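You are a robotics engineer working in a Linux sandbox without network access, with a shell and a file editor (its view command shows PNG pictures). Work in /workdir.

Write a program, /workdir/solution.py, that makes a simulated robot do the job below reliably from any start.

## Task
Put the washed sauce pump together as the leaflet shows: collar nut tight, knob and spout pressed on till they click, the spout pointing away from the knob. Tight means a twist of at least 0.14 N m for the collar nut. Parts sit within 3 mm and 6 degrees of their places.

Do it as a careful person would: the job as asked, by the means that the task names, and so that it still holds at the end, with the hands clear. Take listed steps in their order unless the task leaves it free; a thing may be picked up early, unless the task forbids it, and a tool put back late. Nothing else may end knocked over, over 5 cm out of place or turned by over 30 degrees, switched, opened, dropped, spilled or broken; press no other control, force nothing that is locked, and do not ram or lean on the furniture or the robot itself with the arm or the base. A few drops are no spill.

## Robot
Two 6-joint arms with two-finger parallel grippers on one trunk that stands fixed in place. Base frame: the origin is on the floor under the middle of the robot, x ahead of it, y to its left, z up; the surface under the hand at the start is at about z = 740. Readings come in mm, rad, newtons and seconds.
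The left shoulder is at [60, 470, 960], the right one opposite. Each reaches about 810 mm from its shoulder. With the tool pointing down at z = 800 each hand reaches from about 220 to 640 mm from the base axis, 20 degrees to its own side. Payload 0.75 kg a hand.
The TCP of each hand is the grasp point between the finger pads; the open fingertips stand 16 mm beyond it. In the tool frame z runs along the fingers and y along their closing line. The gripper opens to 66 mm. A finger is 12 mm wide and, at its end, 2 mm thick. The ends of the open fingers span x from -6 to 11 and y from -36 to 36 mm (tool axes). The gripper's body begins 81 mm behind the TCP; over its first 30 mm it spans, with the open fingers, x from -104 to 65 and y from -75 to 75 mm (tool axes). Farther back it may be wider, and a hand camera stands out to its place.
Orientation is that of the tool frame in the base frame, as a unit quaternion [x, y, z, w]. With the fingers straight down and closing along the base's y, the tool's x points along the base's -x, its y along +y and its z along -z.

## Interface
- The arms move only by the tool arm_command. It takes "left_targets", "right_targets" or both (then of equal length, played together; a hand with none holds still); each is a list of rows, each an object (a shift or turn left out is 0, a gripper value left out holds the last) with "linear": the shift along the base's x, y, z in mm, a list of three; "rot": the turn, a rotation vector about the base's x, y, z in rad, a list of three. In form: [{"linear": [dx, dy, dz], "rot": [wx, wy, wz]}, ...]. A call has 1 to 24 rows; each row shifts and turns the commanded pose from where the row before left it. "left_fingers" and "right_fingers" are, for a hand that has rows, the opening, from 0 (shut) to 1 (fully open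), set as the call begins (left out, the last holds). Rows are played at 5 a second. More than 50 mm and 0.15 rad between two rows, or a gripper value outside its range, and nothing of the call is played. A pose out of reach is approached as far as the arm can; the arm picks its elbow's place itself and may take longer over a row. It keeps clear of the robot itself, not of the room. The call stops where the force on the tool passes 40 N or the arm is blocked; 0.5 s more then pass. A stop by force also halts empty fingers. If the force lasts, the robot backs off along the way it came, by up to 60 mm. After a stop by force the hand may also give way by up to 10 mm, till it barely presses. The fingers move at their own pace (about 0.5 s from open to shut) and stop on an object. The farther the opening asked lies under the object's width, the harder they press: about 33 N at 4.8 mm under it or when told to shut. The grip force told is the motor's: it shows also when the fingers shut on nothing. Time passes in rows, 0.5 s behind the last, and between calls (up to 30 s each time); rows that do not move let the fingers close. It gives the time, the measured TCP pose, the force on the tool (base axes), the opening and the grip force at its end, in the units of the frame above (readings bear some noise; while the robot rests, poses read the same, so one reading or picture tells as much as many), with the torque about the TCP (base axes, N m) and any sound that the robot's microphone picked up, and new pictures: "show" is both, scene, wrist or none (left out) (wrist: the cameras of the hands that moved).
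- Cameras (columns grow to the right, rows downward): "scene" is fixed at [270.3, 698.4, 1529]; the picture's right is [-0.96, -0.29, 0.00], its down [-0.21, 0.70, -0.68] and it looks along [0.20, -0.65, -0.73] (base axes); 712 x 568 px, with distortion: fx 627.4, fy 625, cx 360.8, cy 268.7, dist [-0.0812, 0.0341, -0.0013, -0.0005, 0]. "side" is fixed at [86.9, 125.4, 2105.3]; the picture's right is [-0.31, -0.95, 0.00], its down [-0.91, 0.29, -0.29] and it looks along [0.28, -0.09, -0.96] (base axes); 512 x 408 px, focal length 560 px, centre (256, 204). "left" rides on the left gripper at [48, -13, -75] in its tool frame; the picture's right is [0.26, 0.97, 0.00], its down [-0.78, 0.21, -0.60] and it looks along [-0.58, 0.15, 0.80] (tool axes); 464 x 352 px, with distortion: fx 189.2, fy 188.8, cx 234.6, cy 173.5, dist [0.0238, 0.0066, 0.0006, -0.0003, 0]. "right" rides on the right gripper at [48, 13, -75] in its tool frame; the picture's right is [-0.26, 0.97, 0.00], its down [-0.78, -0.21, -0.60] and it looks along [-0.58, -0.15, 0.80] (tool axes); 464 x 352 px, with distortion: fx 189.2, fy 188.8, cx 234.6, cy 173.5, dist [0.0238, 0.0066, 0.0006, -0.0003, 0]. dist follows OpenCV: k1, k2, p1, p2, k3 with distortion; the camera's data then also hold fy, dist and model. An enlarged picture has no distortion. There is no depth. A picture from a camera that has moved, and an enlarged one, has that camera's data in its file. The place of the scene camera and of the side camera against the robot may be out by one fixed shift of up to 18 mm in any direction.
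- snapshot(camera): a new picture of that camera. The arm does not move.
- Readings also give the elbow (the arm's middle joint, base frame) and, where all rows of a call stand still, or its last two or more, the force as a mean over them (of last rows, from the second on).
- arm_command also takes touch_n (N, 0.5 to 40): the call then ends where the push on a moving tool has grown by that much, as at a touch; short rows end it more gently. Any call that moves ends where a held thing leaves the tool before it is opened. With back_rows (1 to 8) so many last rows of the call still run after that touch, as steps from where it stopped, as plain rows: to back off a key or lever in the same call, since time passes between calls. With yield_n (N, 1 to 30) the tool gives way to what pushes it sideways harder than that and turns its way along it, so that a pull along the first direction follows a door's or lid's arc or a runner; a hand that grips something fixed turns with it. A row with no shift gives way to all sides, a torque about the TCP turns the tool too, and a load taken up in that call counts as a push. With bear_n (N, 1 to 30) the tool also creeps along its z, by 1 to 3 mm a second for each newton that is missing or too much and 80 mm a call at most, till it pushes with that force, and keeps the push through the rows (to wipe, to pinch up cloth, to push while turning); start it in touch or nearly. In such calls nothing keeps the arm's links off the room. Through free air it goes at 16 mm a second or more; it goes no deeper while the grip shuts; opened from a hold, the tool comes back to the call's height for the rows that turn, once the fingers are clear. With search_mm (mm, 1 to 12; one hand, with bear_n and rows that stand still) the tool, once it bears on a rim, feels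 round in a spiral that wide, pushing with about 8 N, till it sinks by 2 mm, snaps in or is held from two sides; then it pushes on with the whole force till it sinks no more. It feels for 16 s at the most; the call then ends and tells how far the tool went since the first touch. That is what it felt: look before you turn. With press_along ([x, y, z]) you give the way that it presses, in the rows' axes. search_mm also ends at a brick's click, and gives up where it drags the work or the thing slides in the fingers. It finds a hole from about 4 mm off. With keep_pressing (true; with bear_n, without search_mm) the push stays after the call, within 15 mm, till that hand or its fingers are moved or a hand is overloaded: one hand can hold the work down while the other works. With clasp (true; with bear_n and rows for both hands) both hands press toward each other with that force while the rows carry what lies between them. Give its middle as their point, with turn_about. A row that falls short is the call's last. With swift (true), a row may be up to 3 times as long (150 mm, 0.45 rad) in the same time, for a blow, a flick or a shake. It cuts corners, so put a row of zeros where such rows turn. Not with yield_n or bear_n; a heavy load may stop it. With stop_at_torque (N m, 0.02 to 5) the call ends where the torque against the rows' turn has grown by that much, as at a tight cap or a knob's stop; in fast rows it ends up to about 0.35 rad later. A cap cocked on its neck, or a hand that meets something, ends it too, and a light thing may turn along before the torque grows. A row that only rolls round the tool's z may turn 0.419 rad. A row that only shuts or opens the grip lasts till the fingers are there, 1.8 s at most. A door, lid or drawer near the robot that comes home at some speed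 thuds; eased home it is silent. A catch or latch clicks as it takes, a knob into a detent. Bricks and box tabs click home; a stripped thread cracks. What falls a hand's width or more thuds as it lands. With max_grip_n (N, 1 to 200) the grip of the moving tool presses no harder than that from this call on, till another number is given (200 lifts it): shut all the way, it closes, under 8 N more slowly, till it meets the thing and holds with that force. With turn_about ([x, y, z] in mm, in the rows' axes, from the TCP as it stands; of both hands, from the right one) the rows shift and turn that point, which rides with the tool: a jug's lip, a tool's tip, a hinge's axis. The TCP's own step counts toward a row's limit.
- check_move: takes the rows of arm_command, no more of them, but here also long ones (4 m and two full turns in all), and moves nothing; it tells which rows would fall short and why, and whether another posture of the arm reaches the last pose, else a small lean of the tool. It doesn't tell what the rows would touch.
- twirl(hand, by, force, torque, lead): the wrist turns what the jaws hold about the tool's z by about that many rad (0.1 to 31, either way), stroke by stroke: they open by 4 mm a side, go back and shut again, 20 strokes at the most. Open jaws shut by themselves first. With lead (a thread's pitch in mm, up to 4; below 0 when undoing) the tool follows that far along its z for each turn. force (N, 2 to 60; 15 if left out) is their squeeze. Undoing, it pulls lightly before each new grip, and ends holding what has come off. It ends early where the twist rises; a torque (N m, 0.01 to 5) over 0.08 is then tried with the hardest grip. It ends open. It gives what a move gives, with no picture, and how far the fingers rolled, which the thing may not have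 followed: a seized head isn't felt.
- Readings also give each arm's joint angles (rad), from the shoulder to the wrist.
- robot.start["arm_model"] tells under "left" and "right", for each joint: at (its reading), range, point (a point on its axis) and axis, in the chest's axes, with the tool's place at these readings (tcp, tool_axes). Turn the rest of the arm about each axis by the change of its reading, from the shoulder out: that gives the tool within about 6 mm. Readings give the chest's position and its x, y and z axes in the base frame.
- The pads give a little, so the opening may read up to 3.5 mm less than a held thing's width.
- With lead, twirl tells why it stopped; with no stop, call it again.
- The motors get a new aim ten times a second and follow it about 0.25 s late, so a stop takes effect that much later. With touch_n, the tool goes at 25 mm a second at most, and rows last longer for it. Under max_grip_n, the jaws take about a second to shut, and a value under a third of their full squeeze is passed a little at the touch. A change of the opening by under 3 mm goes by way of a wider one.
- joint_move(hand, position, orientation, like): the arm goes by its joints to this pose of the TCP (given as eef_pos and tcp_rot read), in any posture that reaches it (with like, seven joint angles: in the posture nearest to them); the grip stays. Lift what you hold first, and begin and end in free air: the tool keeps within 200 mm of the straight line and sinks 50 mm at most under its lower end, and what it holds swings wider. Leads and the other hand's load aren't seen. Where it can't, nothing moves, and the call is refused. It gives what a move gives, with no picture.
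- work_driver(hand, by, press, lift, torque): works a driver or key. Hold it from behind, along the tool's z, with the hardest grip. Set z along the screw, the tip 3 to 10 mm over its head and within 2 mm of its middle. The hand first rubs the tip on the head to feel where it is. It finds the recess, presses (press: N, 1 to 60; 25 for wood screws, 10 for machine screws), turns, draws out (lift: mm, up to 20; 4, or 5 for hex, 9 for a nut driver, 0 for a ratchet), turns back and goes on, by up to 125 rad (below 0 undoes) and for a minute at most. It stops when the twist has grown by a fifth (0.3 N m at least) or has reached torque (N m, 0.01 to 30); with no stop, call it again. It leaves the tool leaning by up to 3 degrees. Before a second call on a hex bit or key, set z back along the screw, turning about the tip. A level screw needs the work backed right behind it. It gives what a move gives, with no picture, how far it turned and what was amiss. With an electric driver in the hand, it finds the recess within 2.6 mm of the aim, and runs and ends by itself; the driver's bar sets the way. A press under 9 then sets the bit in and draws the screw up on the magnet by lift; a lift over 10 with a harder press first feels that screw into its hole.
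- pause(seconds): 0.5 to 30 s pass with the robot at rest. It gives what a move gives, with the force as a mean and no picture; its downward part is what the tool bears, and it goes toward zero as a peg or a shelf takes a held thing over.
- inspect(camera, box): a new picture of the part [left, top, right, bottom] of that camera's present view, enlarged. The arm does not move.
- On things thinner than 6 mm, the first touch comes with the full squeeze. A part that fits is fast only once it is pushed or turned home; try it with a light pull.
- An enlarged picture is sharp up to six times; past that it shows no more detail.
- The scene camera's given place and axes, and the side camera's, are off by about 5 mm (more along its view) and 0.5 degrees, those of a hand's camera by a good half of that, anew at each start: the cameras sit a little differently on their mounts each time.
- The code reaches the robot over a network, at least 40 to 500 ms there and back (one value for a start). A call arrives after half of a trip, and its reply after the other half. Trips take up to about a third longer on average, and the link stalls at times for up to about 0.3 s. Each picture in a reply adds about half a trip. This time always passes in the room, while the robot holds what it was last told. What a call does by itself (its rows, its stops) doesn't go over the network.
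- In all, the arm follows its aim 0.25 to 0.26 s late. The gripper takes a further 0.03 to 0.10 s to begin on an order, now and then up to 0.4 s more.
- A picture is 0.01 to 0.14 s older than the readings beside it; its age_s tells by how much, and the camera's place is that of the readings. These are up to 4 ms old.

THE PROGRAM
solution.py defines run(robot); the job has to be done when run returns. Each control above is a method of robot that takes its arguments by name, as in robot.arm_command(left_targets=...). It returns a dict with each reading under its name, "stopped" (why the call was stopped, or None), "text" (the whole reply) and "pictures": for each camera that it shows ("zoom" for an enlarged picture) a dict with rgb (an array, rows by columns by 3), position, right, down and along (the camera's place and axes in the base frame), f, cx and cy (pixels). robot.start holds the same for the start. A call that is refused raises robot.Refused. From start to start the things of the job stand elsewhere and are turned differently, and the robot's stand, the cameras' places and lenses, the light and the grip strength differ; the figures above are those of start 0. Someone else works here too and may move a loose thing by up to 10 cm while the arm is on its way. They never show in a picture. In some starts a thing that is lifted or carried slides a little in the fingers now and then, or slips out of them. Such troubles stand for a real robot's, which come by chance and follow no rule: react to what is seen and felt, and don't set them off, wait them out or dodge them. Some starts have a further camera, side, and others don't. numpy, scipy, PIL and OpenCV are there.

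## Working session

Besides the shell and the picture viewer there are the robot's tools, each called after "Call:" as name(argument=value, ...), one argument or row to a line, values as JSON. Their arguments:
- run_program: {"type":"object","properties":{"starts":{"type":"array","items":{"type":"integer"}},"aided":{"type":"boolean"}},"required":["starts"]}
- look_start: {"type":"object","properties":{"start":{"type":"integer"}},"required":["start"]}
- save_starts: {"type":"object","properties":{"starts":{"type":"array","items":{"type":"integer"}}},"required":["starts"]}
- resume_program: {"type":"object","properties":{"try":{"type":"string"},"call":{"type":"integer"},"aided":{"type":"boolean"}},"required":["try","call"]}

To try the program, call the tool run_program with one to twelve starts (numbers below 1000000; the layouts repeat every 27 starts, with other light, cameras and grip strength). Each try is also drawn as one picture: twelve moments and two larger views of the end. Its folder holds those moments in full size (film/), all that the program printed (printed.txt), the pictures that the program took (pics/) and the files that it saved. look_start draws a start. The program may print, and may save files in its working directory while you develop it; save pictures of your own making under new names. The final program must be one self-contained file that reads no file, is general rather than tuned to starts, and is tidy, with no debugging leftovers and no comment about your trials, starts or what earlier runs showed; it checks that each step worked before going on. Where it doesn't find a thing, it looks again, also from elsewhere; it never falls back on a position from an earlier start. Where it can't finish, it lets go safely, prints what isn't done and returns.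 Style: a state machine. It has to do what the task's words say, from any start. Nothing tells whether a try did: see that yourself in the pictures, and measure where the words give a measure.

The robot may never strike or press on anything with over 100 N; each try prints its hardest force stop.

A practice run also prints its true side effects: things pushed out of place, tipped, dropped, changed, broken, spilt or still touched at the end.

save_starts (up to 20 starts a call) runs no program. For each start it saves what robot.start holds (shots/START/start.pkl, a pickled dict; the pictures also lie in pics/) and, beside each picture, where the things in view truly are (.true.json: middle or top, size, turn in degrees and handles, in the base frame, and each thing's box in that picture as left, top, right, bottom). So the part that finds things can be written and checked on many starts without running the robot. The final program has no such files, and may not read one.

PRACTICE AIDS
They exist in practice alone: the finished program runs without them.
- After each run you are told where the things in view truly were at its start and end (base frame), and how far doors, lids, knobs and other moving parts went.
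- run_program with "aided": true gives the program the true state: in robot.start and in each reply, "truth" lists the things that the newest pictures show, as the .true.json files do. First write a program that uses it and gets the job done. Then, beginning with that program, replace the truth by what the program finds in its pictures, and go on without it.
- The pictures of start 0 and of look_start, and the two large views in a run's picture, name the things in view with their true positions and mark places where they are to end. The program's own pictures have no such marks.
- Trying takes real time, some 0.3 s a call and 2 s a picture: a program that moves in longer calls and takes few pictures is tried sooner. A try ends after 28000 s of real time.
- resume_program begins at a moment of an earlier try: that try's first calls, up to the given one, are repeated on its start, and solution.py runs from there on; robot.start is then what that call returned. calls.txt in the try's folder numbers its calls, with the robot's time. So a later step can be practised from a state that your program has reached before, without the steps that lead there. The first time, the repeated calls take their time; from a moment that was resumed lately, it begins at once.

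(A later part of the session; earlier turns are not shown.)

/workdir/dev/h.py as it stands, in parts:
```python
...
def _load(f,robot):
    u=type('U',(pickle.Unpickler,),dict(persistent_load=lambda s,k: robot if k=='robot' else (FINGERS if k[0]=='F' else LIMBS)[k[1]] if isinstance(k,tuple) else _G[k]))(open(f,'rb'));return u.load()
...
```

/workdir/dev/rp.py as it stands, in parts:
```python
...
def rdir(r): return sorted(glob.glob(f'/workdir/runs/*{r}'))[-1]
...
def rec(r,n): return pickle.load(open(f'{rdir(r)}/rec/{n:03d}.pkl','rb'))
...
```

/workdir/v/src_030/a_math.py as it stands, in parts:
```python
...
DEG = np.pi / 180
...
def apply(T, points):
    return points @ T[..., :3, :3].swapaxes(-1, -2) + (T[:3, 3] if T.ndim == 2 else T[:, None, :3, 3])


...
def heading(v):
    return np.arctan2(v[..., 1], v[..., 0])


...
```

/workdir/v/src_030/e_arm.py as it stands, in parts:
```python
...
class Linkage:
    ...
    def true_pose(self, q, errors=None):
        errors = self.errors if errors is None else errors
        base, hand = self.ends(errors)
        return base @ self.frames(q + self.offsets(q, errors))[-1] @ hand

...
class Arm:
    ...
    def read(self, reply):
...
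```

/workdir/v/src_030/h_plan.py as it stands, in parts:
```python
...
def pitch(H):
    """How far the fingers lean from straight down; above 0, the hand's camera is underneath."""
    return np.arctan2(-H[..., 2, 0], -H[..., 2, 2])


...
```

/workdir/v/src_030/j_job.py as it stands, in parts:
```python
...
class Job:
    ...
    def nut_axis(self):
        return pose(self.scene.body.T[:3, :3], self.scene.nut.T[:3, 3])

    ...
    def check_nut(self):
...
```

View /workdir/v/a.png

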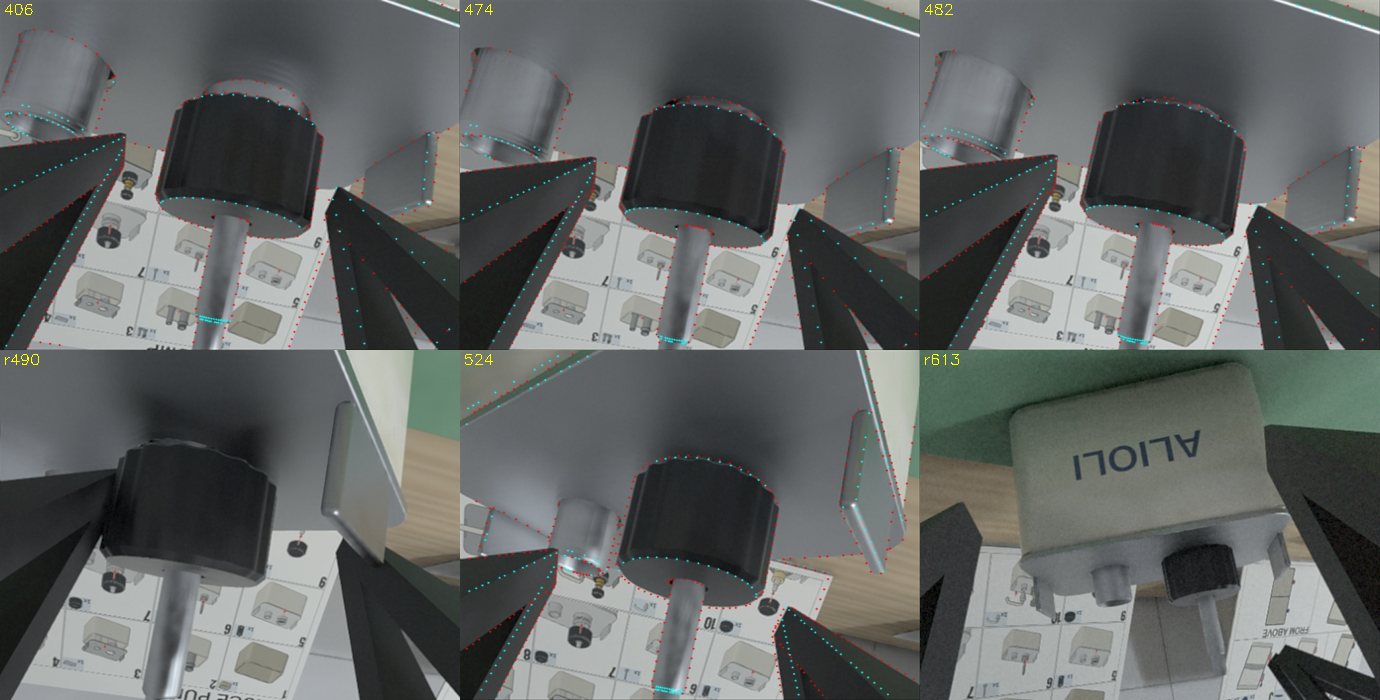

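```bash
cd /workdir; grep -n -A3 "'grip')" dev/h.py | cut -c1-200; cat > /tmp/t.py <<'E'
exec(open('/workdir/dev/ov.py').read())
r='030_start93'
for ck,ns in ((405,range(407,416)),(473,range(475,490))):
    job=_load(rdir(r)+f'/ck/{ck}_turn_nut.pkl',SPY);a=job.arm;ax=job.nut_axis()
    print('stroke',job.stroke[1]/DEG,'pitch',pitch(ax@job.stroke[0])/DEG,'turned',job.turned/2/np.pi,(a.lag.learnt.T*[[1000],[1]]))
    for n in ns:
        nm,k,rp=rec(r,n)
        if nm!='arm_command': continue
        q=np.delete(rp['left_joint angles'],2);H=a.links.true_pose(q)
        print(n,len(k['left_targets']),apply(H,np.array([3,0,9.]))-ax[:3,3],'yaw %.0f'%(heading(H[:,1])/DEG),'pitch %.0f'%(pitch(H)/DEG),'roll %.0f'%(np.arcsin(H[2,1])/DEG),' '.join('%.2f'%x for x in q),rp['left_gripper_width'],rp['left_wrist_force'],rp['left_ft_torque'][2])
print(rec(r,487)[2]['text'][:100], rec(r,486)[2]['text'][-300:])
E
python3 /tmp/t.py
```

```text
86:@_wrap(Arm,'grip')
87-def _(old,A,*a,**k): T=A.hand.T;old(A,*a,**k);P('   grip',A.width,A.reply[A.name+'_grasp_force'],step_to(T,A.hand.T)[:3],'F',A.force)
88-@_wrap(Worker,'lower')
89-def _(old,A,place,twin):
stroke 75.0 pitch 44.28507503452328 turned 0.20833333333333334 [[  3.3  19.5  35.6 -30.6 -52.7  49.4]
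 [  0.9   1.1   1.8   1.3   1.4   1.2]]
407 3 [-4.4 -4.2 16.7] yaw 89 pitch 43 roll -1 0.75 0.94 0.84 -0.62 0.83 1.10 61.9 [-10.8, 10.8, 0.7] -0.02
408 3 [-4.3 -2.3 18.2] yaw 89 pitch 43 roll -1 0.75 0.92 0.86 -0.63 0.82 1.11 61.9 [-11.3, 8.8, 1.3] 0.07
409 3 [-3.4 -1.3 17.9] yaw 89 pitch 43 roll -1 0.75 0.93 0.85 -0.63 0.83 1.11 61.9 [-10.7, 8.8, 1.6] 0.05
410 2 [-2.8 -1.5 17.1] yaw 89 pitch 43 roll -1 0.75 0.93 0.84 -0.63 0.83 1.10 44.3 [-10.1, 9.2, 0.5] 0.01
411 9 [-1.6  2.6 17.9] yaw 33 pitch 42 roll -0 0.51 0.86 0.97 0.52 0.67 -0.71 44.3 [-6.6, 1.9, 5.4] 0.17
412 3 [-0.3  1.4 18.1] yaw 18 pitch 42 roll -1 0.46 0.99 0.71 0.63 0.95 -0.95 44.3 [-10.5, 4.1, 7.0] 0.1
413 1 [ 0.6  2.4 18.4] yaw 22 pitch 39 roll -1 0.48 0.99 0.69 0.55 0.96 -0.83 44.3 [-8.2, 2.2, 3.6] -0.07
414 2 [ 3.7 11.5  4.4] yaw 23 pitch 37 roll -2 0.47 1.01 0.69 0.53 0.96 -0.82 62.3 [7.5, -3.8, 1.3] -0.02
415 11 [-4.  -3.1 18.5] yaw 89 pitch 44 roll -1 0.75 0.93 0.85 -0.64 0.82 1.11 61.9 [-8.8, 9.0, 1.3] -0.06
stroke 75.0 pitch 44.363908923628436 turned 1.8750000000000004 [[  3.5  27.1  19.6 -57.9 -40.5  65.8]
 [  0.9   1.1   1.8   1.1   1.3   1.1]]
475 3 [-0.1 -0.8 22.9] yaw 91 pitch 44 roll -0 0.75 0.94 0.84 -0.67 0.84 1.14 61.9 [-10.9, 9.3, 0.9] 0.12
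476 2 [ 1.9 -0.  22.5] yaw 90 pitch 44 roll -0 0.75 0.95 0.83 -0.66 0.84 1.13 43.6 [-1.9, 0.8, 2.9] 0.03
477 9 [-0.5  1.8 22.3] yaw 33 pitch 42 roll 0 0.52 0.85 0.99 0.51 0.64 -0.71 43.2 [-7.5, 0.3, 7.5] 0.12
478 3 [ 0.8  0.9 21.4] yaw 19 pitch 41 roll -1 0.46 0.98 0.73 0.62 0.93 -0.95 43.2 [-8.3, 1.6, 8.6] 0.07
479 1 [ 0.6  1.  21.6] yaw 22 pitch 38 roll -1 0.48 0.99 0.70 0.53 0.95 -0.83 43.2 [-12.1, 3.2, 2.7] -0.03
480 2 [ 6.  12.7 11.7] yaw 23 pitch 37 roll -1 0.47 1.00 0.70 0.51 0.95 -0.82 62.3 [-6.5, 3.9, 1.0] -0.04
481 11 [-0.2 -0.6 20.3] yaw 90 pitch 44 roll -0 0.75 0.94 0.84 -0.66 0.83 1.13 61.9 [-9.1, 9.8, 1.0] -0.04
483 3 [-1.5  2.3 19.9] yaw 90 pitch 44 roll 0 0.75 0.93 0.86 -0.67 0.84 1.14 61.9 [-10.1, 8.5, 1.7] 0.11
484 2 [-0.7  0.4 21.3] yaw 90 pitch 44 roll 0 0.75 0.94 0.84 -0.67 0.84 1.14 43.9 [-10.6, 9.4, 0.3] -0.05
485 9 [-2.1  2.1 20.9] yaw 33 pitch 42 roll 0 0.52 0.85 0.99 0.50 0.65 -0.70 43.9 [-4.4, 0.1, 5.5] 0.13
486 3 [-0.3  2.2 19.8] yaw 19 pitch 41 roll -0 0.47 0.97 0.76 0.61 0.92 -0.95 43.9 [-7.6, 1.5, 8.0] 0.11
487 1 [-0.3  1.7 19.8] yaw 22 pitch 38 roll -0 0.48 0.97 0.73 0.52 0.93 -0.83 43.9 [-9.5, 1.9, 4.2] -0.03
488 2 [ 3.7 14.9  9.1] yaw 23 pitch 36 roll -1 0.47 0.99 0.73 0.50 0.94 -0.82 61.9 [-6.6, 3.5, 1.0] -0.03
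489 11 [-7.5 -2.9 13.9] yaw 89 pitch 44 roll 1 0.76 0.93 0.88 -0.68 0.82 1.14 66.2 [-11.4, 11.4, -1.1] -0.71
t: 956.2
left_eef_pos: [624.1, 82.8, 886.3]
left_tcp_rot: [0.491, 0.801, -0.195, 0.282]
left_wrist_f rasp_force: 0.0
right_joint angles: [0.494, -0.899, 0.0, 2.258, 0.003, 1.501, -0.009]
right_elbow: [-114.0, -564.0, 1193.0]
left joints allow a turn about the tool's z of: [2.094, -4.014]
chest position: [0.1, -0.1, 959.9]
chest axes: [[1.0, 0.0, 0.0001], [0.0, 1.0, 0.0001], [-0.0001, -0.0001, 1.0]]
```

```bash
cd /workdir; W=150 dev/lg 030_start93 523 616 '^ *[0-9]+ (inspect|snapshot|gauge|stir|orient|settle)' | head -70; cat > /tmp/t.py <<'E'
exec(open('/workdir/dev/ov.py').read())
job=_load(rdir('030_start93')+f'/ck/609_check_nut.pkl',SPY);print(job.turned/2/np.pi,job.stroke[1]/DEG,job.arm.name,[round(100*t) for t in job.twists])
for d in sorted(glob.glob('/workdir/runs/029*')+glob.glob('/workdir/runs/030*')):
  for f in glob.glob(d+'/ck/*check_nut.pkl'):
    job=_load(f,SPY);print(d[-11:],'%.2f'%(job.turned/2/np.pi),round(job.stroke[1]/DEG),job.arm.name,len(job.twists),round(100*np.quantile(job.twists,.4)),[round(100*t) for t in job.twists[-9:]])
E
python3 /tmp/t.py
```

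```text
523 TURN_NUT collar nut left t=1036
524 track jar 0.86 [-1.1 -0.1 -0.8][-0.1 0.7 0.1]
528 grip 42.80 20.00 [1. -0.2 0.4] F [-10.5 9.3 1.3]
532 grip 61.90 0.00 [0.5 0.2 0.] F [-10.6 5.1 0.2]
533 TURN_NUT collar nut left t=1053
534 track jar 0.87 [-0.7 -0.1 -0.6][0.4 -0.3 -0.7]
537 grip 44.30 17.70 [0.3 -0. -0.3] F [-9. 8. 0.3]
540 twist 2.71 0.19 0.11 0.00 852.35
542 grip 61.90 0.10 [0.2 0.1 -0.2] F [-9.1 3.6 0.9]
543 TURN_NUT collar nut left t=1070
544 track jar 0.85 [0.6 1.4 0.2][0.4 -0.2 -0.2]
546 grip 42.80 19.00 [1.5 -0.6 -0.4] F [-2.2 1.3 0.9]
558 grip 61.90 0.10 [0. -0.5 0.6] F [-11.8 5.7 0.4]
559 TURN_NUT collar nut left t=1091
560 track jar 0.89 [-0.6 -0.8 0.4][-0.1 0.1 0.2]
562 grip 44.30 17.50 [0.5 -1.1 1.] F [-8.8 8.2 1.1]
574 grip 61.90 0.10 [0.7 0.5 -3.] F [-2.2 1.1 -0.2]
575 TURN_NUT collar nut left t=1112
576 track jar 0.85 [-0.4 0.9 -0.4][0.3 0. -0.]
578 grip 42.80 19.90 [1.3 -0.8 0.1] F [-10.7 8. 0.6]
587 track jar 0.90 [0.9 0.3 0.4][0.2 0.2 -0.5]
587 twist 3.30 0.20 0.10 -0.47 850.57
589 track jar 0.85 [-0.3 -0.7 0.1][0.1 0. -0.1]
589 twist 3.32 0.20 0.10 -0.14 850.50
591 track jar 0.83 [-0.6 -0.2 0.1][-0.1 0.3 -0.2]
591 twist 3.33 0.34 0.10 -0.29 850.48
593 grip 61.90 0.10 [0.5 -0.8 0.9] F [-14.1 6.5 0.5]
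594 TURN_NUT collar nut left t=1145
595 track jar 0.86 [-1.5 0.8 -1.1][-0.2 0.6 0.3]
597 grip 44.30 17.30 [1. -0.3 0.6] F [1. -0.2 1.3]
599 track jar 0.84 [1.8 -1.1 1.3][-0.6 0.2 0.1]
599 twist 3.36 0.25 0.10 -0.41 850.41
602 track jar 0.86 [0.9 -0.2 -0.3][-0.1 0.6 0.3]
602 twist 3.40 0.26 0.11 -0.20 850.28
604 track jar 0.89 [0.1 -0.1 -0.2][0. 0.2 -0.2]
604 twist 3.42 0.52 0.11 -0.44 850.21
606 track jar 0.88 [-0.4 -1.2 -0.5][-0.2 0.8 -1.]
606 twist 3.44 0.59 0.11 -1.46 850.14
608 grip 61.60 0.00 [1.1 0.7 -0.9] F [-8.8 5.8 0.9]
609 CHECK_NUT collar nut left t=1172
610 track jar 0.76 [0.5 0.3 -0.3][0. -0.5 -0.2]
612 track jar 0.68 [-2.2 0.6 1.1][-0.7 0.3 -0.3]
613 track eye 0.79 [2.3 -0.5 0.3][0.1 -0. 0.4]
614 track jar 0.84 [0. -1.6 -3.6][0.1 0.5 -0.4]
615 track eye 0.78 [-1.4 3. 1.9][-0.4 0.1 -0.5]
615 track collar nut 0.00 [0. 0. 0.][0. 0. 0.]
615 track collar nut 0.00 [0. 0. 0.][0. 0. 0.]
615 track collar nut 0.00 [0. 0. 0.][0. 0. 0.]
615 TROUBLE the collar nut doesn't go home
615 true [621 62 864] t0 y-47 mine None
615 TRUE [636, 43, 799.0] -50.00 | body [0 1] z760 t0 y-51 | lid [1 0] z840 t0 y-50 | ball [-15 19] z776 t65 y179 | ball [20 -24] z829 t114 y-145 | sp
615 RECOVER collar nut left t=1180
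616 SURVEY collar nut left t=1188
3.444444444444437 75.0 left [15, 11, 17, 10, 10, 12, 10, 8, 12, 9, 17, 11, 11, 14, 11, 9, 9, 10, 12, 7, 13, 11, 9, 8, 13, 13, 19, 9, 6, 9, 5, 8, 6, 12, 10, 14, 14, 7, 7, 9, 8, 9, 11, 13, 14, 14, 14, 6, 9, 8, 8, 4, 10, 10, 20, 20, 34, 25, 15, 26, 52, 59]
029_start13 2.98 120 right 59 11 [14, 10, 6, 6, 8, 13, 24, 41, 47]
029_start50 3.00 90 right 57 9 [9, 8, 8, 12, 12, 21, 29, 39, 42]
029_start51 3.02 135 right 56 12 [14, 18, 15, 17, 15, 26, 32, 37, 67]
029_start53 3.00 90 left 51 9 [7, 8, 8, 5, 10, 16, 21, 35, 38]
029_start54 3.07 120 left 50 9 [12, 11, 8, 14, 22, 29, 30, 52, 39]
029_start56 2.98 120 left 50 11 [10, 10, 13, 16, 12, 22, 29, 36, 43]
029_start58 2.99 90 left 54 9 [11, 6, 8, 7, 14, 23, 28, 36, 56]
029_start61 3.02 135 right 51 11 [6, 14, 12, 15, 20, 29, 34, 39, 58]
030_start62 3.05 75 right 70 10 [11, 12, 15, 21, 22, 34, 29, 51, 36]
030_start63 3.01 75 left 54 9 [9, 10, 11, 12, 11, 16, 24, 35, 41]
030_start65 3.02 120 right 53 11 [8, 5, 11, 13, 14, 14, 23, 37, 39]
030_start82 3.00 120 left 51 10 [1, 5, 9, 11, 12, 14, 24, 35, 36]
030_start86 3.00 90 left 56 10 [8, 6, 11, 8, 13, 19, 24, 37, 34]
030_start87 3.05 105 left 55 9 [11, 10, 15, 13, 25, 32, 24, 69, 49]
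030_start93 3.44 75 left 62 10 [10, 20, 20, 34, 25, 15, 26, 52, 59]
```

```bash
cd /workdir && wc -l src/*.py && cat src/h_plan.py
```

```text
   121 src/a_math.py
   240 src/b_solids.py
    77 src/c_shapes.py
   447 src/d_vision.py
   220 src/e_arm.py
    98 src/f_parts.py
   266 src/g_scene.py
   287 src/h_plan.py
   291 src/i_hand.py
   352 src/j_job.py
  2399 total
# ---------------------------------------------------------------- choosing hands, grasps and ways

HOPELESS, REGRASP = 150, 3.5
Pick = collections.namedtuple("Pick", "cost arm twin grasp width")


def strain(q):
    """The cost of a posture: a straight elbow, a straight or folded wrist, a joint near its end."""
    room = np.minimum(q - LOWEST, HIGHEST - q) / (0.4, 0.1, 0.5, 0.4, 0.1, 0.4)
    cost = (barrier(q[..., 2], 1.0, 0.5) + barrier(q[..., 4], 0.5, 0.22) + barrier(q[..., 4], 1.55, 1.9)
            + barrier(room.min(-1), 1, 0.3))
    return cost + (cost / 5) ** 5


def pitch(H):
    """How far the fingers lean from straight down; above 0, the hand's camera is underneath."""
    return np.arctan2(-H[..., 2, 0], -H[..., 2, 2])


def tightness(gaps):
    return barrier(gaps.min(-1), 6, 0.5) + 0.02 * (ramp(gaps, 20, 0) ** 2).sum(-1)


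def crowding(scene, part, H, opening):
    """The cost of what the open hand comes near on its way to these poses, and of what blocks its camera or its jaws."""
    middles, radii = hand_balls(opening)
    points = np.concatenate([apply(backed(H, mm), middles) for mm in (0, NEAR, FAR)], 1)
    sight = apply(backed(H, NEAR), np.linspace((48, 0, -75), (6, 0, NEAR), 16))
    jaws = apply(H, grid([3], np.outer((1, -1), opening / 2 - np.arange(1, 5)).ravel(), [9]))
    return (tightness(scene.gaps(points, part) - np.tile(radii, 3)) + 0.04 * scene.unknown(points).sum(1)
            + 2 * ramp(scene.gaps(sight, part).min(1), 8, 3) + HOPELESS * (scene.gaps(jaws, part).min(1) < 0))


def best_opening(scene, part, H, width):
    """How far to open the fingers round a part: wide, unless there is little room."""
    return width + min((SPARE, 12, 16), key=lambda spare: crowding(scene, part, H[None], width + spare)[0] - spare / 4)


def hold_costs(scene, part, T, rise, arms, grasps, widths, rough=False):
    """For each arm, grasp and twin, the cost of taking or leaving the part at T. Roughly, only the board is near."""
    H = T @ part.twins @ grasps[:, None]
    cost, low = np.full((len(arms), *H.shape[:2]), np.inf), np.full(H.shape[:2], np.inf)
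    for width in set(widths):
        (middles, radii), some = hand_balls(width + SPARE), (H[..., 2, 2] < 0.2) & (widths == width)[:, None]
        heights = H[some][:, 2, :3] @ middles.T + H[some][:, 2, 3:] - radii
        low[some] = barrier(heights.min(1) - (BOARD_TOP if rough else TABLE - 6), 6, 0.5)
    fits = low < HOPELESS
    for arm, own in zip(arms, cost):
        q = np.array([arm.links.joints(P) for P in (H[fits], backed(H[fits], FAR), shift(rise * Z) @ H[fits])])
        own[fits] = strain(q).max(0) + barrier(np.ptp(q, axis=0).max(-1), 0.6, 1.3) + 1 + H[fits][:, 2, 2]
        own[fits] += part.weight * ramp(abs(q[0, :, 5]), 1.5, 2.6)
    for width in set(widths) if not rough else ():
        some = (cost.min(0) < HOPELESS) & (widths == width)[:, None]
        low[some] = crowding(scene, part, H[some], width + SPARE)
    lever = dot(np.cross(apply(T, part.shape.middle) - H[..., :3, 3], Z), H[..., :3, 1])
    return cost + low + (lever * part.weight / 60) ** 2


def tumble(part, T, to, arms, grasps):
    """For each arm and grasp, the cost of a roll of the wrist that tips a heavy part over between two poses."""
    if not part.weight:
        return 0
    q = np.array([[arm.links.joints(end @ grasps) for end in (T, to)] for arm in arms])
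    return 2.5 * part.weight * ramp(np.ptp(q[..., 3] + q[..., 5], axis=1), 3.6, 4.4)


def best_stroke(scene, arms, nut, T):
    """The arm, its first grasp and the angle for the easiest long stroke that turns a nut at T clockwise."""
    cost, strokes = hold_costs(scene, nut, T, 10, arms, nut.grasps, nut.widths), []
    q = np.array([arm.links.joints((T @ nut.twins @ nut.grasps[:, None]).reshape(-1, 4, 4)) for arm in arms])
    q = q.reshape(*cost.shape, 6)
    cost = cost + barrier(abs(q - np.roll(q, 1, 2)).max(-1), 0.5, 0.9)
    for n in range(2, 10):
        total = np.max([np.roll(cost, k, 2) for k in range(n + 1)], 0) + 16 / n
        a, k, j = np.unravel_index(total.argmin(), total.shape)
        strokes.append((total.min(), arms[a], nut.twins[j] @ nut.grasps[k], n * 15 * DEG))
    return min(strokes, key=lambda stroke: stroke[0])[1:]


def vantage(scene, arm, eye, target, off_fingers=22):
    """The cost and the easiest pose of the hand, near its present one, with its camera at eye and the target in view."""
    H = shift(eye) @ EVERY_WAY @ shift(-arm.eye.local[:3, 3])
    x, y, z = (unit(target - eye) @ H[:, :3, :3]).T
    H = H[(abs(np.arctan2(x, z) + off_fingers * DEG) < 20 * DEG) & (abs(y + 0.1 * arm.side) < 0.17)]
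    q, (middles, radii) = arm.links.joints(H), hand_balls(arm.width)
    cost = strain(q) + barrier((scene.gaps(apply(H, middles)) - radii).min(1), 15, 5) + norm(q - arm.q)
    return cost.min(), H[cost.argmin()]


def lookout(scene, arm, worker, target):
    """The best pose for a hand to watch from the side what the other one does at a target."""
    own, posts = worker.eye.T[:3, 3] - target, []
    points = apply(worker.held.T, thinned(worker.held.shape.touch, 60)) - 20 * Z if worker.held else target[None]
    for way in about(2, heading(arm.links.shoulder - target) + np.arange(-45, 46, 15) * DEG)[:, :3, 0]:
        eye = target + 280 * way + 70 * Z
        cost, H = vantage(scene, arm, eye, target)
        hidden = np.any([part.shape.hides(apply(inv(part.T), points), apply(inv(part.T), eye), 1)
                         for part in (worker.hand, *worker.fingers)], 0).mean()
        gap = worker.gaps(apply(H, hand_balls(66)[0])).min()
        posts.append((cost + 6 * hidden + 6 * (way @ unit(own)) ** 2 + barrier(gap, 110, 60), H))
    return min(posts, key=lambda post: post[0])[1]


class Place:
    """Where a part can be let go, or so many mm of play short of it, turned so on its base.

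    It gets there by stages, each of them a thing, a point on it, and the part's height above that point.
    In some places it has to be pressed home, in some it sinks by itself. A cramped place has a cost.
    """
    cost = 0

    def __init__(self, base, stages, turned=pose(), play=6.5, pressed=False, sinks=0):
        self.base, self.stages, self.turned, self.play, self.pressed, self.sinks = base, stages, turned, play, pressed, sinks

    def point(self, stage):
        return apply(self.stages[stage][0].T, self.stages[stage][1])

    def pose(self, stage):
        return pose(self.base.T[:3, :3], self.point(stage) + self.stages[stage][2] * Z) @ self.turned


def free_places(scene, arms, part, count=6):
    """Places at so many spots of the board with room round them, as near to both arms as may be."""
    spots = grid(np.arange(-90, 91, 15), np.arange(-255, 256, 15), [0])
    points = apply(scene.board.T, spots)
    around = points[:, None] + np.vstack([r * ALL_ROUND[:, :3, 0] for r in np.linspace(0, part.shape.radius + 45, 9)])
    taken = (scene.gaps(around + 7 * Z, part) < 6) @ np.repeat(np.linspace(1, 0.1, 9), 24)
    far = np.max([norm(points - arm.links.shoulder) for arm in arms], 0)
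    chosen = []
    for spot in spots[np.argsort(taken + far / 25)]:
        if len(chosen) < count and all(norm(spot - other) > 55 for other in chosen):
            chosen.append(spot)
    places = [Place(scene.board, [(scene.board, spot, 12), (scene.board, spot, 0)], turned)
              for spot in chosen for stand in part.stands[:part.steady] for turned in part.yawed(stand, 8)]
    body = np.vstack([part.shape.touch, thinned(part.shape.skin, 900)])
    sideways = about(2, 2.4 * np.arange(len(body)))[:, :3, 0]
    for place in places:
        for room, place.cost in (20, 0), (11, 2), (4, 10), (0, np.inf):
            if scene.gaps(apply(place.pose(-1), body) + 3 * Z + room * sideways, part).min() > 2:
                break
    return [place for place in places if place.cost < np.inf]


class Route:
    """The cheapest way for a part to its goal: in one go, or set down and taken anew on the way."""

    def __init__(self, scene, arms, part, goal, perches, spots):
        self.scene, self.arms, self.part, self.goal = scene, arms, part, goal
        self.last, self.costs, self.rest, self.detour = self.costs_at(goal), {}, {goal: 0}, np.inf
        start = hold_costs(scene, part, part.T, 45, arms, part.grasps, part.widths).min(-1)
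        if (start + self.straight(part.T)).min() > REGRASP + 3:
            rough = free_places(scene, arms, part, spots) + perches
            self.costs = {place: [self.costs_at(place, True), self.straight(place.pose(-1))] for place in rough}
            for _ in range(4 * spots):
                self.solve()
                doubtful = set(self.stops(start)) & set(rough)
                if not doubtful:
                    break
                for place in doubtful:
                    self.costs[place][0] = self.costs_at(place)
                    rough.remove(place)
            self.rest.update({place: self.rest[place] + 2 for place in rough})

    def costs_at(self, place, rough=False):
        return self.place_costs(place, self.arms, self.part.grasps, self.part.widths, rough).min(-1) + 0.7 * rough

    def place_costs(self, place, arms, grasps, widths, rough=False):
        T = place.pose(-1)
        cost = hold_costs(self.scene, self.part, T, (place.pose(0) - T)[2, 3] + 25, arms, grasps, widths, rough)
        cost += place.cost
        if place.pressed:
            cost += (norm(apply(grasps, 10 * Z[None])[..., :2]) / 6) ** 2
        if place.base is not self.scene.board:
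            H = place.pose(0) @ self.part.twins @ grasps[:, None]
            x, z = (dot(place.point(0) - H[..., :3, 3], H[..., :3, axis]) for axis in (0, 2))
            liked = -25 if self.part.shape is BALL else 30
            cost += 2 * ramp((x - 48) / (z + 75), -0.15, 0.1) + np.minimum((pitch(H) / DEG - liked) ** 2 / 1600, 1.2)
        return cost

    def straight(self, T):
        """For each arm and grasp, what is left to pay if the part goes from T straight to its goal."""
        return self.last + self.part.costs + tumble(self.part, T, self.goal.pose(-1), self.arms, self.part.grasps)

    def solve(self):
        """Works out what is left to pay from each place on, and in each grasp if the part is set down first."""
        self.detour = np.inf
        for _ in range(3):
            for place, (cost, straight) in self.costs.items():
                self.rest[place] = REGRASP + (cost + np.minimum(straight, self.detour)).min()
                self.detour = np.minimum(self.detour, cost + self.rest[place] + self.part.costs)

    def stops(self, cost):
        """The places on the cheapest way on from a pick with these costs."""
        places, straight = [], self.straight(self.part.T)
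        while (cost + self.detour).min() < (cost + straight).min() and len(places) < 4:
            best = (cost + self.detour).argmin()
            places.append(min(self.costs, key=lambda place: self.costs[place][0].flat[best] + self.rest[place]))
            cost, straight = self.costs[places[-1]]
        return places

    def first(self, near=None):
        """The next pick. An arm that is near already goes first, turned as it is."""
        part = self.part
        cost = hold_costs(self.scene, part, part.T, 45, self.arms, part.grasps, part.widths)
        cost += np.minimum(self.straight(part.T), self.detour)[..., None]
        if near:
            H = part.T @ part.twins @ part.grasps[:, None]
            turned = np.arccos(np.clip(((H * near.hand.T)[..., :3, :3].sum((-1, -2)) - 1) / 2, -1, 1))
            cost += (2 + 0.2 * cost.min()) * np.array([ramp(turned + (arm is not near), 0, 0.6) for arm in self.arms])
        a, k, j = np.unravel_index(cost.argmin(), cost.shape)
        return Pick(cost.min(), self.arms[a], part.twins[j], part.grasps[k], part.widths[k])

    def next_place(self, arm, aside=False):
        """The place and the twin for the part as this arm now holds it: on its way, or else aside on the board."""
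        grasp, width = inv(self.part.local)[None], np.array([arm.width])
        costs = {place: rest + self.place_costs(place, [arm], grasp, width)[0, 0] + aside * HOPELESS
                 + np.sum(tumble(self.part, self.part.T, place.pose(-1), [arm], grasp)) for place, rest in self.rest.items()}
        if min(cost.min() for cost in costs.values()) > 25:
            costs.update({place: 15 + self.place_costs(place, [arm], grasp, width)[0, 0]
                          for place in free_places(self.scene, self.arms, self.part)})
        place = min(costs, key=lambda place: costs[place].min())
        if costs[place].min() > 10 * HOPELESS:
            raise Trouble(f"the {self.part.name} can't be put anywhere as it is held")
        return place, self.part.twins[costs[place].argmin()]


def access(scene, arms, steps, parts, way=(0, 0, 0)):
    """The cost of taking each of these parts once the steps before its own are done, with the jar moved by so much."""
    costs, saved = {}, {part: (part.parent, part.local) for part in scene.parts}
    scene.jar.T = shift(way) @ scene.jar.T
    for part, place, seat in steps:
        if part in parts:
            cost = hold_costs(scene, part, part.T, 45, arms, part.grasps, part.widths).min((0, 2)) + part.costs
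            costs[part] = 60 * np.tanh(cost.min() / 60)
        part.parent, part.local = place.base, seat
    for part in scene.parts:
        part.parent, part.local = saved[part]
    return costs


def best_tug(scene, arms, steps):
    """What to hold, how, and which way to pull, to get the jar away from parts behind it. None if it may stay."""
    jar, handle = scene.jar, scene.lid if scene.lid.seated else scene.jar
    loose = [part for part in scene.parts if part.local is not None and not part.rides(jar)]
    now = access(scene, arms, steps, [part for part in loose if jar.distance(part.middle) < 220])
    blocked = [part for part in now if now[part] > 7 and jar.distance(part.middle) < 120]
    walls = apply(jar.T, thinned(JAR.skin[JAR.skin[:, 2] < 40], 900))
    walls[:, 2] = np.maximum(walls[:, 2], BOARD_TOP + 8)
    best, tug = 25 if scene.lid.seated else 3, None

    def room(way):
        on_board = (BOARD.high - abs(apply(inv(scene.board.T), walls + way)))[:, :2].min()
        return min([on_board + 20] + [thing.distance(walls + way).min() for thing in (scene.board, *loose)])

    def gain(parts, way):
        return sum(now[part] - cost for part, cost in access(scene, arms, steps, parts, way).items())

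    for side in (-Y, X, -X) if blocked else ():
        leading = handle.grasps[:, :3, 3] @ side > 35
        grasps, widths = handle.grasps[leading], handle.widths[leading]
        for way in np.outer(np.arange(15, 136, 15), jar.T[:3, :3] @ side * (1, 1, 0)):
            if not leading.any() or room(way) < min(7, room(0) - 1):
                break
            cost = np.max([hold_costs(scene, handle, shift(k * way) @ handle.T, 0, arms, grasps, widths) for k in (0, 1)], 0)
            cost = cost[..., 0] + handle.costs[leading]
            (a, k), trouble = np.unravel_index(cost.argmin(), cost.shape), cost.min() / 2 + norm(way) / 40
            if gain(blocked, way) - trouble > best and (worth := gain(now, way) - trouble) > best:
                best, tug = worth, (handle, Pick(cost.min(), arms[a], pose(), grasps[k], widths[k]), way)
    return tug


def way_between(scene, arm, goal):
    """A joint path to a posture that keeps the hand, and what it holds, well above everything."""
    middles, radii = hand_balls(arm.width)
    if arm.held:
        middles = np.vstack([middles, apply(arm.held.local, thinned(arm.held.shape.touch, 60))])
        radii = np.r_[radii, np.full(len(middles) - len(radii), 5)]
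    up, ways = np.array([0, -1, 0.15, 0, 0, 0]), []
    for first, last in itertools.product((0, 0.12, 0.28, 0.5), repeat=2):
        corners = [arm.q, arm.q + first * up, goal + last * up, goal]
        path = [np.linspace(a, b, int(norm((b - a) * (14, 14, 10, 7, 7, 7)) + 0.99) + 1)[1:]
                for a, b in zip(corners, corners[1:])]
        path = np.clip(np.vstack([*path, goal]), LOWEST, HIGHEST)
        points = apply(arm.links.true_pose(np.vstack([path, (path[1:] + path[:-1]) / 2])), middles)
        risk = barrier((scene.gaps(points, arm.held) - radii).min(1), 40, 8) + scene.unknown(points).max(1)
        ways.append(((first + last) * (3 if arm.held else 1) + risk.sum(), path))
    return min(ways, key=lambda way: way[0])[1]
```

```bash
cd /workdir && cat src/j_job.py
```

```text
# ---------------------------------------------------------------- the job, as a state machine

Step = collections.namedtuple("Step", "part place seat")
MOST_TROUBLES, MOST_STATES, MOST_TUGS = 9, 120, 5
# Where on the board the hands look, from how high, and what evidence from how many views spares them that.
OUTLOOKS = (-20, 150, 320, 0.6, 1.2), (130, 60, 240, 0.5, 0), (-130, 270, 260, 0.45, 0), (110, 280, 260, 0, 0)


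def leaflet_steps(s):
    """The leaflet's steps: each part, where it is let go, and where it then sits on that place's base."""
    barrel, outlet, tip = np.array([BARREL_X, 0, MOUTH]), np.array([OUTLET_X, 0, MOUTH]), 94 * Z

    def step(part, base, at, heights, seat, first=(), play=6.5):
        stages = [*first, *[(base, at, height) for height in heights]]
        return Step(part, Place(base, stages, play=play, pressed=part in (s.knob, s.spout)), shift(at + seat * Z))

    return [step(s.body, s.jar, JAR_FLOOR * Z, (22, -1), 0, [(s.jar, JAR_RIM * Z, 8)]),
            step(s.lid, s.body, (JAR_RIM - JAR_FLOOR - LID_SKIRT) * Z, (31, -2), 0, play=14),
            step(s.balls[0], s.body, barrel, (13, 11), -88),
            step(s.balls[1], s.body, outlet, (13, 11), -34),
            step(s.spring, s.body, barrel, (6, -18), -86, play=9),
            step(s.plunger, s.body, barrel, (6, -33), -41, play=15),
            step(s.nut, s.body, barrel, (6, -14), -12, [(s.plunger, tip, 4), (s.plunger, tip, -17)]),
            *[step(ring, s.plunger, tip, (6, -24), seat, play=12) for ring, seat in zip(s.rings, (-47, -35))],
            step(s.knob, s.plunger, tip, (6, -12), -12, play=9),
            step(s.spout, s.body, outlet, (6, -18), -18, play=9)]


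class Job:
    """Each state does its work and gives the next state. Whatever goes wrong leads to recover."""

    def __init__(self, robot):
        pictures = robot.start["pictures"]
        self.cameras = [Camera(robot, name, Thing(None, told_pose(pictures[name])))
                        for name in ("scene", "side") if name in pictures]
        self.arms = [Worker(robot, name, self.cameras[0].first) for name in ("left", "right")]
        self.arms[0].mate, self.arms[1].mate = self.arms[::-1]
        self.scene = self.views = self.steps = self.route = self.pick = self.arm = self.place = self.twin = self.stroke = None
        self.troubles, self.states, self.fumbles, self.tugs, self.turned, self.twists = [], 0, 0, [], 0, []
        self.state, self.lowered, self.askew = self.survey, False, 0

    @property
    def part(self):
        return self.steps[0].part

    @property
    def spent(self):
        return len(self.troubles) >= MOST_TROUBLES or self.states >= MOST_STATES

    def advance(self):
        self.states += 1
        try:
            self.state = self.state()
        except Exception as trouble:
            self.troubles.append(trouble)
            self.state = self.recover if len(self.troubles) < MOST_TROUBLES + 3 else self.finish

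    def use(self, arm):
        """Parks all arms but this one."""
        for other in self.arms:
            if other is not arm:
                other.park()
        self.arm = arm

    def survey(self):
        """Looks the table over with the fixed cameras."""
        self.use(None)
        table = grid((250, 760), (-480, 480), (TABLE, TABLE + 60))
        limbs = [limb for arm in self.arms for limb in arm.limbs(arm.q)]
        self.views = [camera.mosaic(table, 0.8, limbs) for camera in self.cameras]
        if not self.scene:
            self.scene = self.arms[0].scene = self.arms[1].scene = Scene(self.views)
            self.scene.find_leaflet(self.views)
            self.steps = leaflet_steps(self.scene)
        return self.search

    def search(self):
        """Finds the parts. As long as one is missing or in doubt, the hands look from further places."""
        scene, views, self.views = self.scene, self.views, None
        lost = self.part if self.troubles else None
        found = scene.review(views, lost)
        for x, y, height, enough, often in OUTLOOKS:
            wanted = [found[lost]] if lost else found.values()
            if scene.jar.local is not None and all(score > enough and shown > often for score, shown in wanted):
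                break
            for arm in self.arms:
                self.use(arm)
                views.append(arm.overview(apply(scene.board.T, np.array([x, -arm.side * y, 0])), height))
            found = scene.review(views, lost)
        if self.part.local is None and self.place is self.steps[0].place:
            self.place = None
            return self.check
        for part in scene.jar, self.part:
            if part.local is None:
                raise Trouble(f"the {part.name} is nowhere to be seen")
        return self.make_room

    def make_room(self):
        """Sees whether the jar stands in the way of a part."""
        scene = self.scene
        if not scene.body.rides(scene.jar) and scene.jar.T[1, 0] > 0:
            scene.jar.T = scene.jar.T @ about(2, np.pi)
        if len(self.tugs) < MOST_TUGS and (tug := best_tug(scene, self.arms, self.steps)):
            self.tugs.append(tug)
            return self.tug
        return self.plan

    def tug(self):
        """Slides the jar along the board."""
        handle, pick, way = self.tugs[-1]
        arm, jar = pick.arm, self.scene.jar
        self.use(arm)
        arm.go_to_pump(backed(handle.T @ pick.grasp, FAR), pick.width + 16)
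        arm.take_hold(handle, pick)
        jar.T = shift(way) @ jar.T
        arm.drag(way)
        arm.grip(pick.width + 16)
        arm.back_off()
        return self.survey

    def plan(self):
        """Chooses the hand and the grasp for the next part."""
        scene = self.scene
        if self.spent:
            return self.finish
        if self.part.local is None:
            return self.survey
        if self.stroke:
            return self.screw
        for spots in 6, 24:
            self.route = Route(scene, self.arms, self.part, self.steps[0].place, self.perches(), spots)
            self.pick = self.route.first()
            if self.pick.cost < 30:
                break
        if self.pick.cost > HOPELESS:
            self.part.lose()
            raise Trouble(f"neither hand can get at the {self.part.name}")
        return self.approach

    def perches(self):
        """Places on the outlet where a part can wait to be taken anew."""
        body, outlet, top = self.scene.body, np.array([OUTLET_X, 0, MOUTH]), self.part.shape.high[2]
        if self.part.shape is SPOUT:
            stages = [(body, outlet, 6), (body, outlet, -12)]
            return [Place(body, stages, yaw, sinks=5) for yaw in about(2, np.r_[-120:121:30, -15, 15] * DEG)]
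        if self.part.shape in (KNOB, NUT):
            return [Place(body, [(body, outlet, top + 7), (body, outlet, top)], about(0, np.pi))]
        return []

    def approach(self):
        """Takes the hand near the part and has a close look at it."""
        scene, part, pick = self.scene, self.part, self.pick
        self.use(pick.arm)
        H, was = part.T @ pick.twin @ pick.grasp, part.middle
        if part.parent:
            self.arm.go_to_pump(backed(H, FAR), pick.width + 16)
            return self.take
        view = self.arm.travel(backed(H, FAR), pick.width + 16)
        if scene.fit_closely(self.arm.look_at(part, border=18), part) < 0.46:
            part.lose()
            if not scene.find([view], part, was, 0.55):
                raise Trouble(f"the {part.name} is not where it was")
            return self.plan
        self.pick = pick = self.route.first(self.arm)
        change = step_to(self.arm.hand.T, backed(part.T @ pick.twin @ pick.grasp, FAR))
        if pick.cost > HOPELESS or self.spent:
            return self.plan
        return self.take if pick.arm is self.arm and norm(change[:3]) < 30 and norm(change[3:]) < 0.4 else self.approach

    def take(self):
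        self.place, self.lowered, self.fumbles = None, False, 0
        self.arm.grab(self.part, self.pick)
        self.part.not_at.clear()
        return self.carry

    def carry(self):
        """Takes the part over the place where it is to go next."""
        arm, scene = self.arm, self.scene
        self.place, self.twin = self.route.next_place(arm, aside=self.fumbles > 1 or self.spent)
        above = shift(20 * Z) @ self.place.pose(0) @ self.twin @ inv(self.part.local)
        if norm((above - arm.hand.T)[:2, 3]) > 40:
            self.use(arm)
        arm.see_held(arm.travel(above), 0.6)
        if self.place.base is not scene.board:
            arm.mate.watch(self.place.point(0))
            arm.gauge(*self.place.stages[0][:2], 4)
        miss = step_to(self.part.T, self.place.pose(0) @ self.twin)
        return self.carry if (norm(miss[:2]) > 20 or norm(miss[3:]) > 0.2) and not self.spent else self.put

    def put(self):
        """Lines the part up, lowers it, presses it home where it has to click, and lets go."""
        arm, place, on_board = self.arm, self.place, self.place.base is self.scene.board
        place.cost += 10 * on_board
        for stage in range(len(place.stages) - 1):
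            if on_board:
                arm.settle(place.pose(stage) @ self.twin @ inv(self.part.local), 8 * Z, 3, 2)
            else:
                arm.line_up(place, stage, self.twin)
        arm.lower(place, self.twin)
        self.lowered = place is self.steps[0].place
        if place.pressed:
            arm.press()
        arm.let_go(None if on_board else place.base)
        self.part.T = shift(-place.sinks * Z) @ place.pose(-1)
        arm.back_off()
        return self.check if self.lowered else self.plan

    def both_views(self, part):
        """Close views of a part of the pump from both hands. If the pump looks wrong, the part may have caught higher up."""
        for part.local in part.local, shift(23 * Z) @ part.local:
            with contextlib.suppress(Trouble):
                for arm in self.arms:
                    if norm(arm.hand.T[:3, 3] - part.middle) > 190:
                        arm.watch(part.middle)
                return [arm.view_of_pump(part, border=30) for arm in self.arms]
        raise Trouble("the pump is not where it was")

    def look_into(self, mouth):
        """A close view down a tube, from the hand that gets above its mouth most easily."""
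        if norm((self.arm.eye.T[:3, 3] - mouth)[:2]) > 15:
            choices = {arm: vantage(self.scene, arm, mouth + 130 * Z, mouth) for arm in self.arms}
            self.use(min(choices, key=lambda arm: choices[arm][0] + 3 * (arm is not self.arm)))
            self.arm.go_to_pump(choices[self.arm][1], 40)
        view = self.arm.look_at(points=[mouth], border=45)
        self.arm.see_pump(view, 0.6)
        return view

    def check(self):
        """Sees whether the part sits in its place."""
        part, place, seat = self.steps[0]
        part.parent, part.local = place.base, seat
        if part.shape in (BALL, SPRING):
            sits = self.scene.lies_inside(self.look_into(place.point(0)), part, place.point(0))
        else:
            sits = self.scene.sits(views := self.both_views(part), part, seat, 0.4 if self.lowered else 0.62)
        if place.pressed and (sits := any(arm.clicked for arm in self.arms)):
            part.parent, part.local = place.base, seat
        if not sits:
            raise Trouble(f"the {part.name} doesn't sit in its place")
        if part.shape is SPOUT:
            track(views, [part], part, part.T, 0.5, (0.5, 0.5, 10), 1500)
            self.askew = abs(heading(part.local[:, 0])) / DEG
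        return self.screw if part.shape is NUT else self.next_step

    def screw(self):
        """Takes the hand that can best turn the nut to it."""
        scene, nut = self.scene, self.part
        arm, *self.stroke = best_stroke(scene, self.arms, nut, scene.body.T @ shift((BARREL_X, 0, NUT_HOME)))
        self.use(arm)
        arm.go_to_pump(backed(self.nut_axis() @ self.stroke[0], FAR), 62)
        arm.glide(backed(self.nut_axis() @ self.stroke[0], NEAR))
        return self.turn_nut

    def nut_axis(self):
        return pose(self.scene.body.T[:3, :3], self.scene.nut.T[:3, 3])

    def turn_nut(self):
        """One stroke: grips the nut, turns it as far as the hand goes or till it is tight, and opens."""
        arm, nut, (grasp, stroke) = self.arm, self.part, self.stroke
        if not arm.see_pump(arm.look_at(nut, border=30), 0.8):
            raise Trouble("the pump is not where it was")
        axis, turned, tight = self.nut_axis(), 0, False
        arm.settle(axis @ grasp, -8 * (axis @ grasp)[:3, 2], 1.5, 3)
        arm.grip(0, 20)
        if abs(arm.width - 44) > 4:
            raise Trouble(f"the fingers shut to {arm.width:.0f} mm on the collar nut")
        arm.exerts[2] = -3
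        while turned < stroke - 1e-3 and not tight:
            left = min(2.7 * 2 * np.pi - self.turned, (nut.local[2, 3] - NUT_HOME - 1.5) / THREAD * 2 * np.pi)
            step = min(np.clip(left, 8 * DEG, 60 * DEG), stroke - turned)
            arm.swing(axis, grasp, -turned, -turned - step, free=False)
            turned, self.turned = turned + step, self.turned + step
            nut.local = shift(-step / (2 * np.pi) * THREAD * Z) @ nut.local
            self.twists.append(arm.torque[2])
            tight = left < 60 * DEG and self.is_tight(axis)
        arm.exerts[2] = 0
        arm.glide(arm.hand.T, free=False)
        arm.grip(62)
        if not tight and self.turned < 6 * 2 * np.pi:
            arm.swing(axis, grasp, -turned, 0)
            return self.turn_nut
        arm.back_off()
        return self.check_nut

    def last_twists(self):
        """The last two twists on the nut, less the arm's own friction."""
        return np.array(self.twists[-2:]) - np.quantile(self.twists, 0.4)

    def is_tight(self, axis):
        """Whether the twist has risen well past what is asked, or far enough to take the jar along."""
        rise = self.last_twists()
        if rise[-1] > 0.1:
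            self.arm.see_pump(self.arm.orient(), 2)
        dragged = -step_to(axis, self.nut_axis())[5] / DEG
        return rise.min() > 0.24 or (rise[-1] > 0.17 and dragged > 4) or dragged > 10

    def check_nut(self):
        arm, nut = self.arm, self.part
        arm.see_pump(arm.orient(), 2)
        views = self.both_views(nut)
        if self.turned >= 6 * 2 * np.pi or not self.scene.sits(views, nut, shift((BARREL_X, 0, NUT_HOME))):
            self.stroke, self.turned, self.twists = None, 0, []
            raise Trouble("the collar nut doesn't go home")
        return self.next_step

    def next_step(self):
        self.steps.pop(0).part.seated = True
        self.troubles, self.states, self.stroke = [], 0, None
        for arm in self.arms:
            arm.clicked = False
        return self.make_room if self.steps else self.finish

    def recover(self):
        """Gets the hand clear, with the part if it still has it, and goes on from what is then seen."""
        arm = self.arm
        if arm and not arm.parked:
            self.fumbles, arm.exerts = self.fumbles + 1, np.zeros(6)
            if arm.holds and self.fumbles < 4:
                below = (self.place.pose(0) @ self.twin - self.part.T)[2, 3] if self.place else -15
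                arm.glide(shift(np.clip(below + 15, 0, 110) * Z) @ arm.hand.T, free=False)
                return self.carry
            part, goal = arm.held, self.steps[0].place
            if part or arm.reply[arm.name + "_grasp_force"] > 3:
                arm.let_go()
            if part:
                over_goal = self.place is goal and norm((part.T - goal.pose(-1))[:2, 3]) < 15
                part.local, self.place = None, goal if over_goal else None
            arm.back_off()
            if part and self.place:
                return self.check
        return self.finish if self.spent else self.survey

    def finish(self):
        """Takes the hands clear and tells how far the job got."""
        for arm in self.arms:
                if arm.held:
                    arm.let_go()
                arm.park()
        if self.askew > 6:
            print(f"Not done: the spout has latched, but points {self.askew:.0f} degrees to one side.")
        elif self.steps == []:
            print(f"The pump is put together: the collar nut took {self.last_twists().min():.2f} N m, knob and spout clicked.")
        else:
            left = ", ".join(step.part.name for step in self.steps) if self.steps else "all parts"
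            print(f"Not fitted: {left}.", *(f"Last trouble: {trouble}." for trouble in self.troubles[-1:]))


def run(robot):
    job = Job(robot)
    while job.state:
        job.advance()
```

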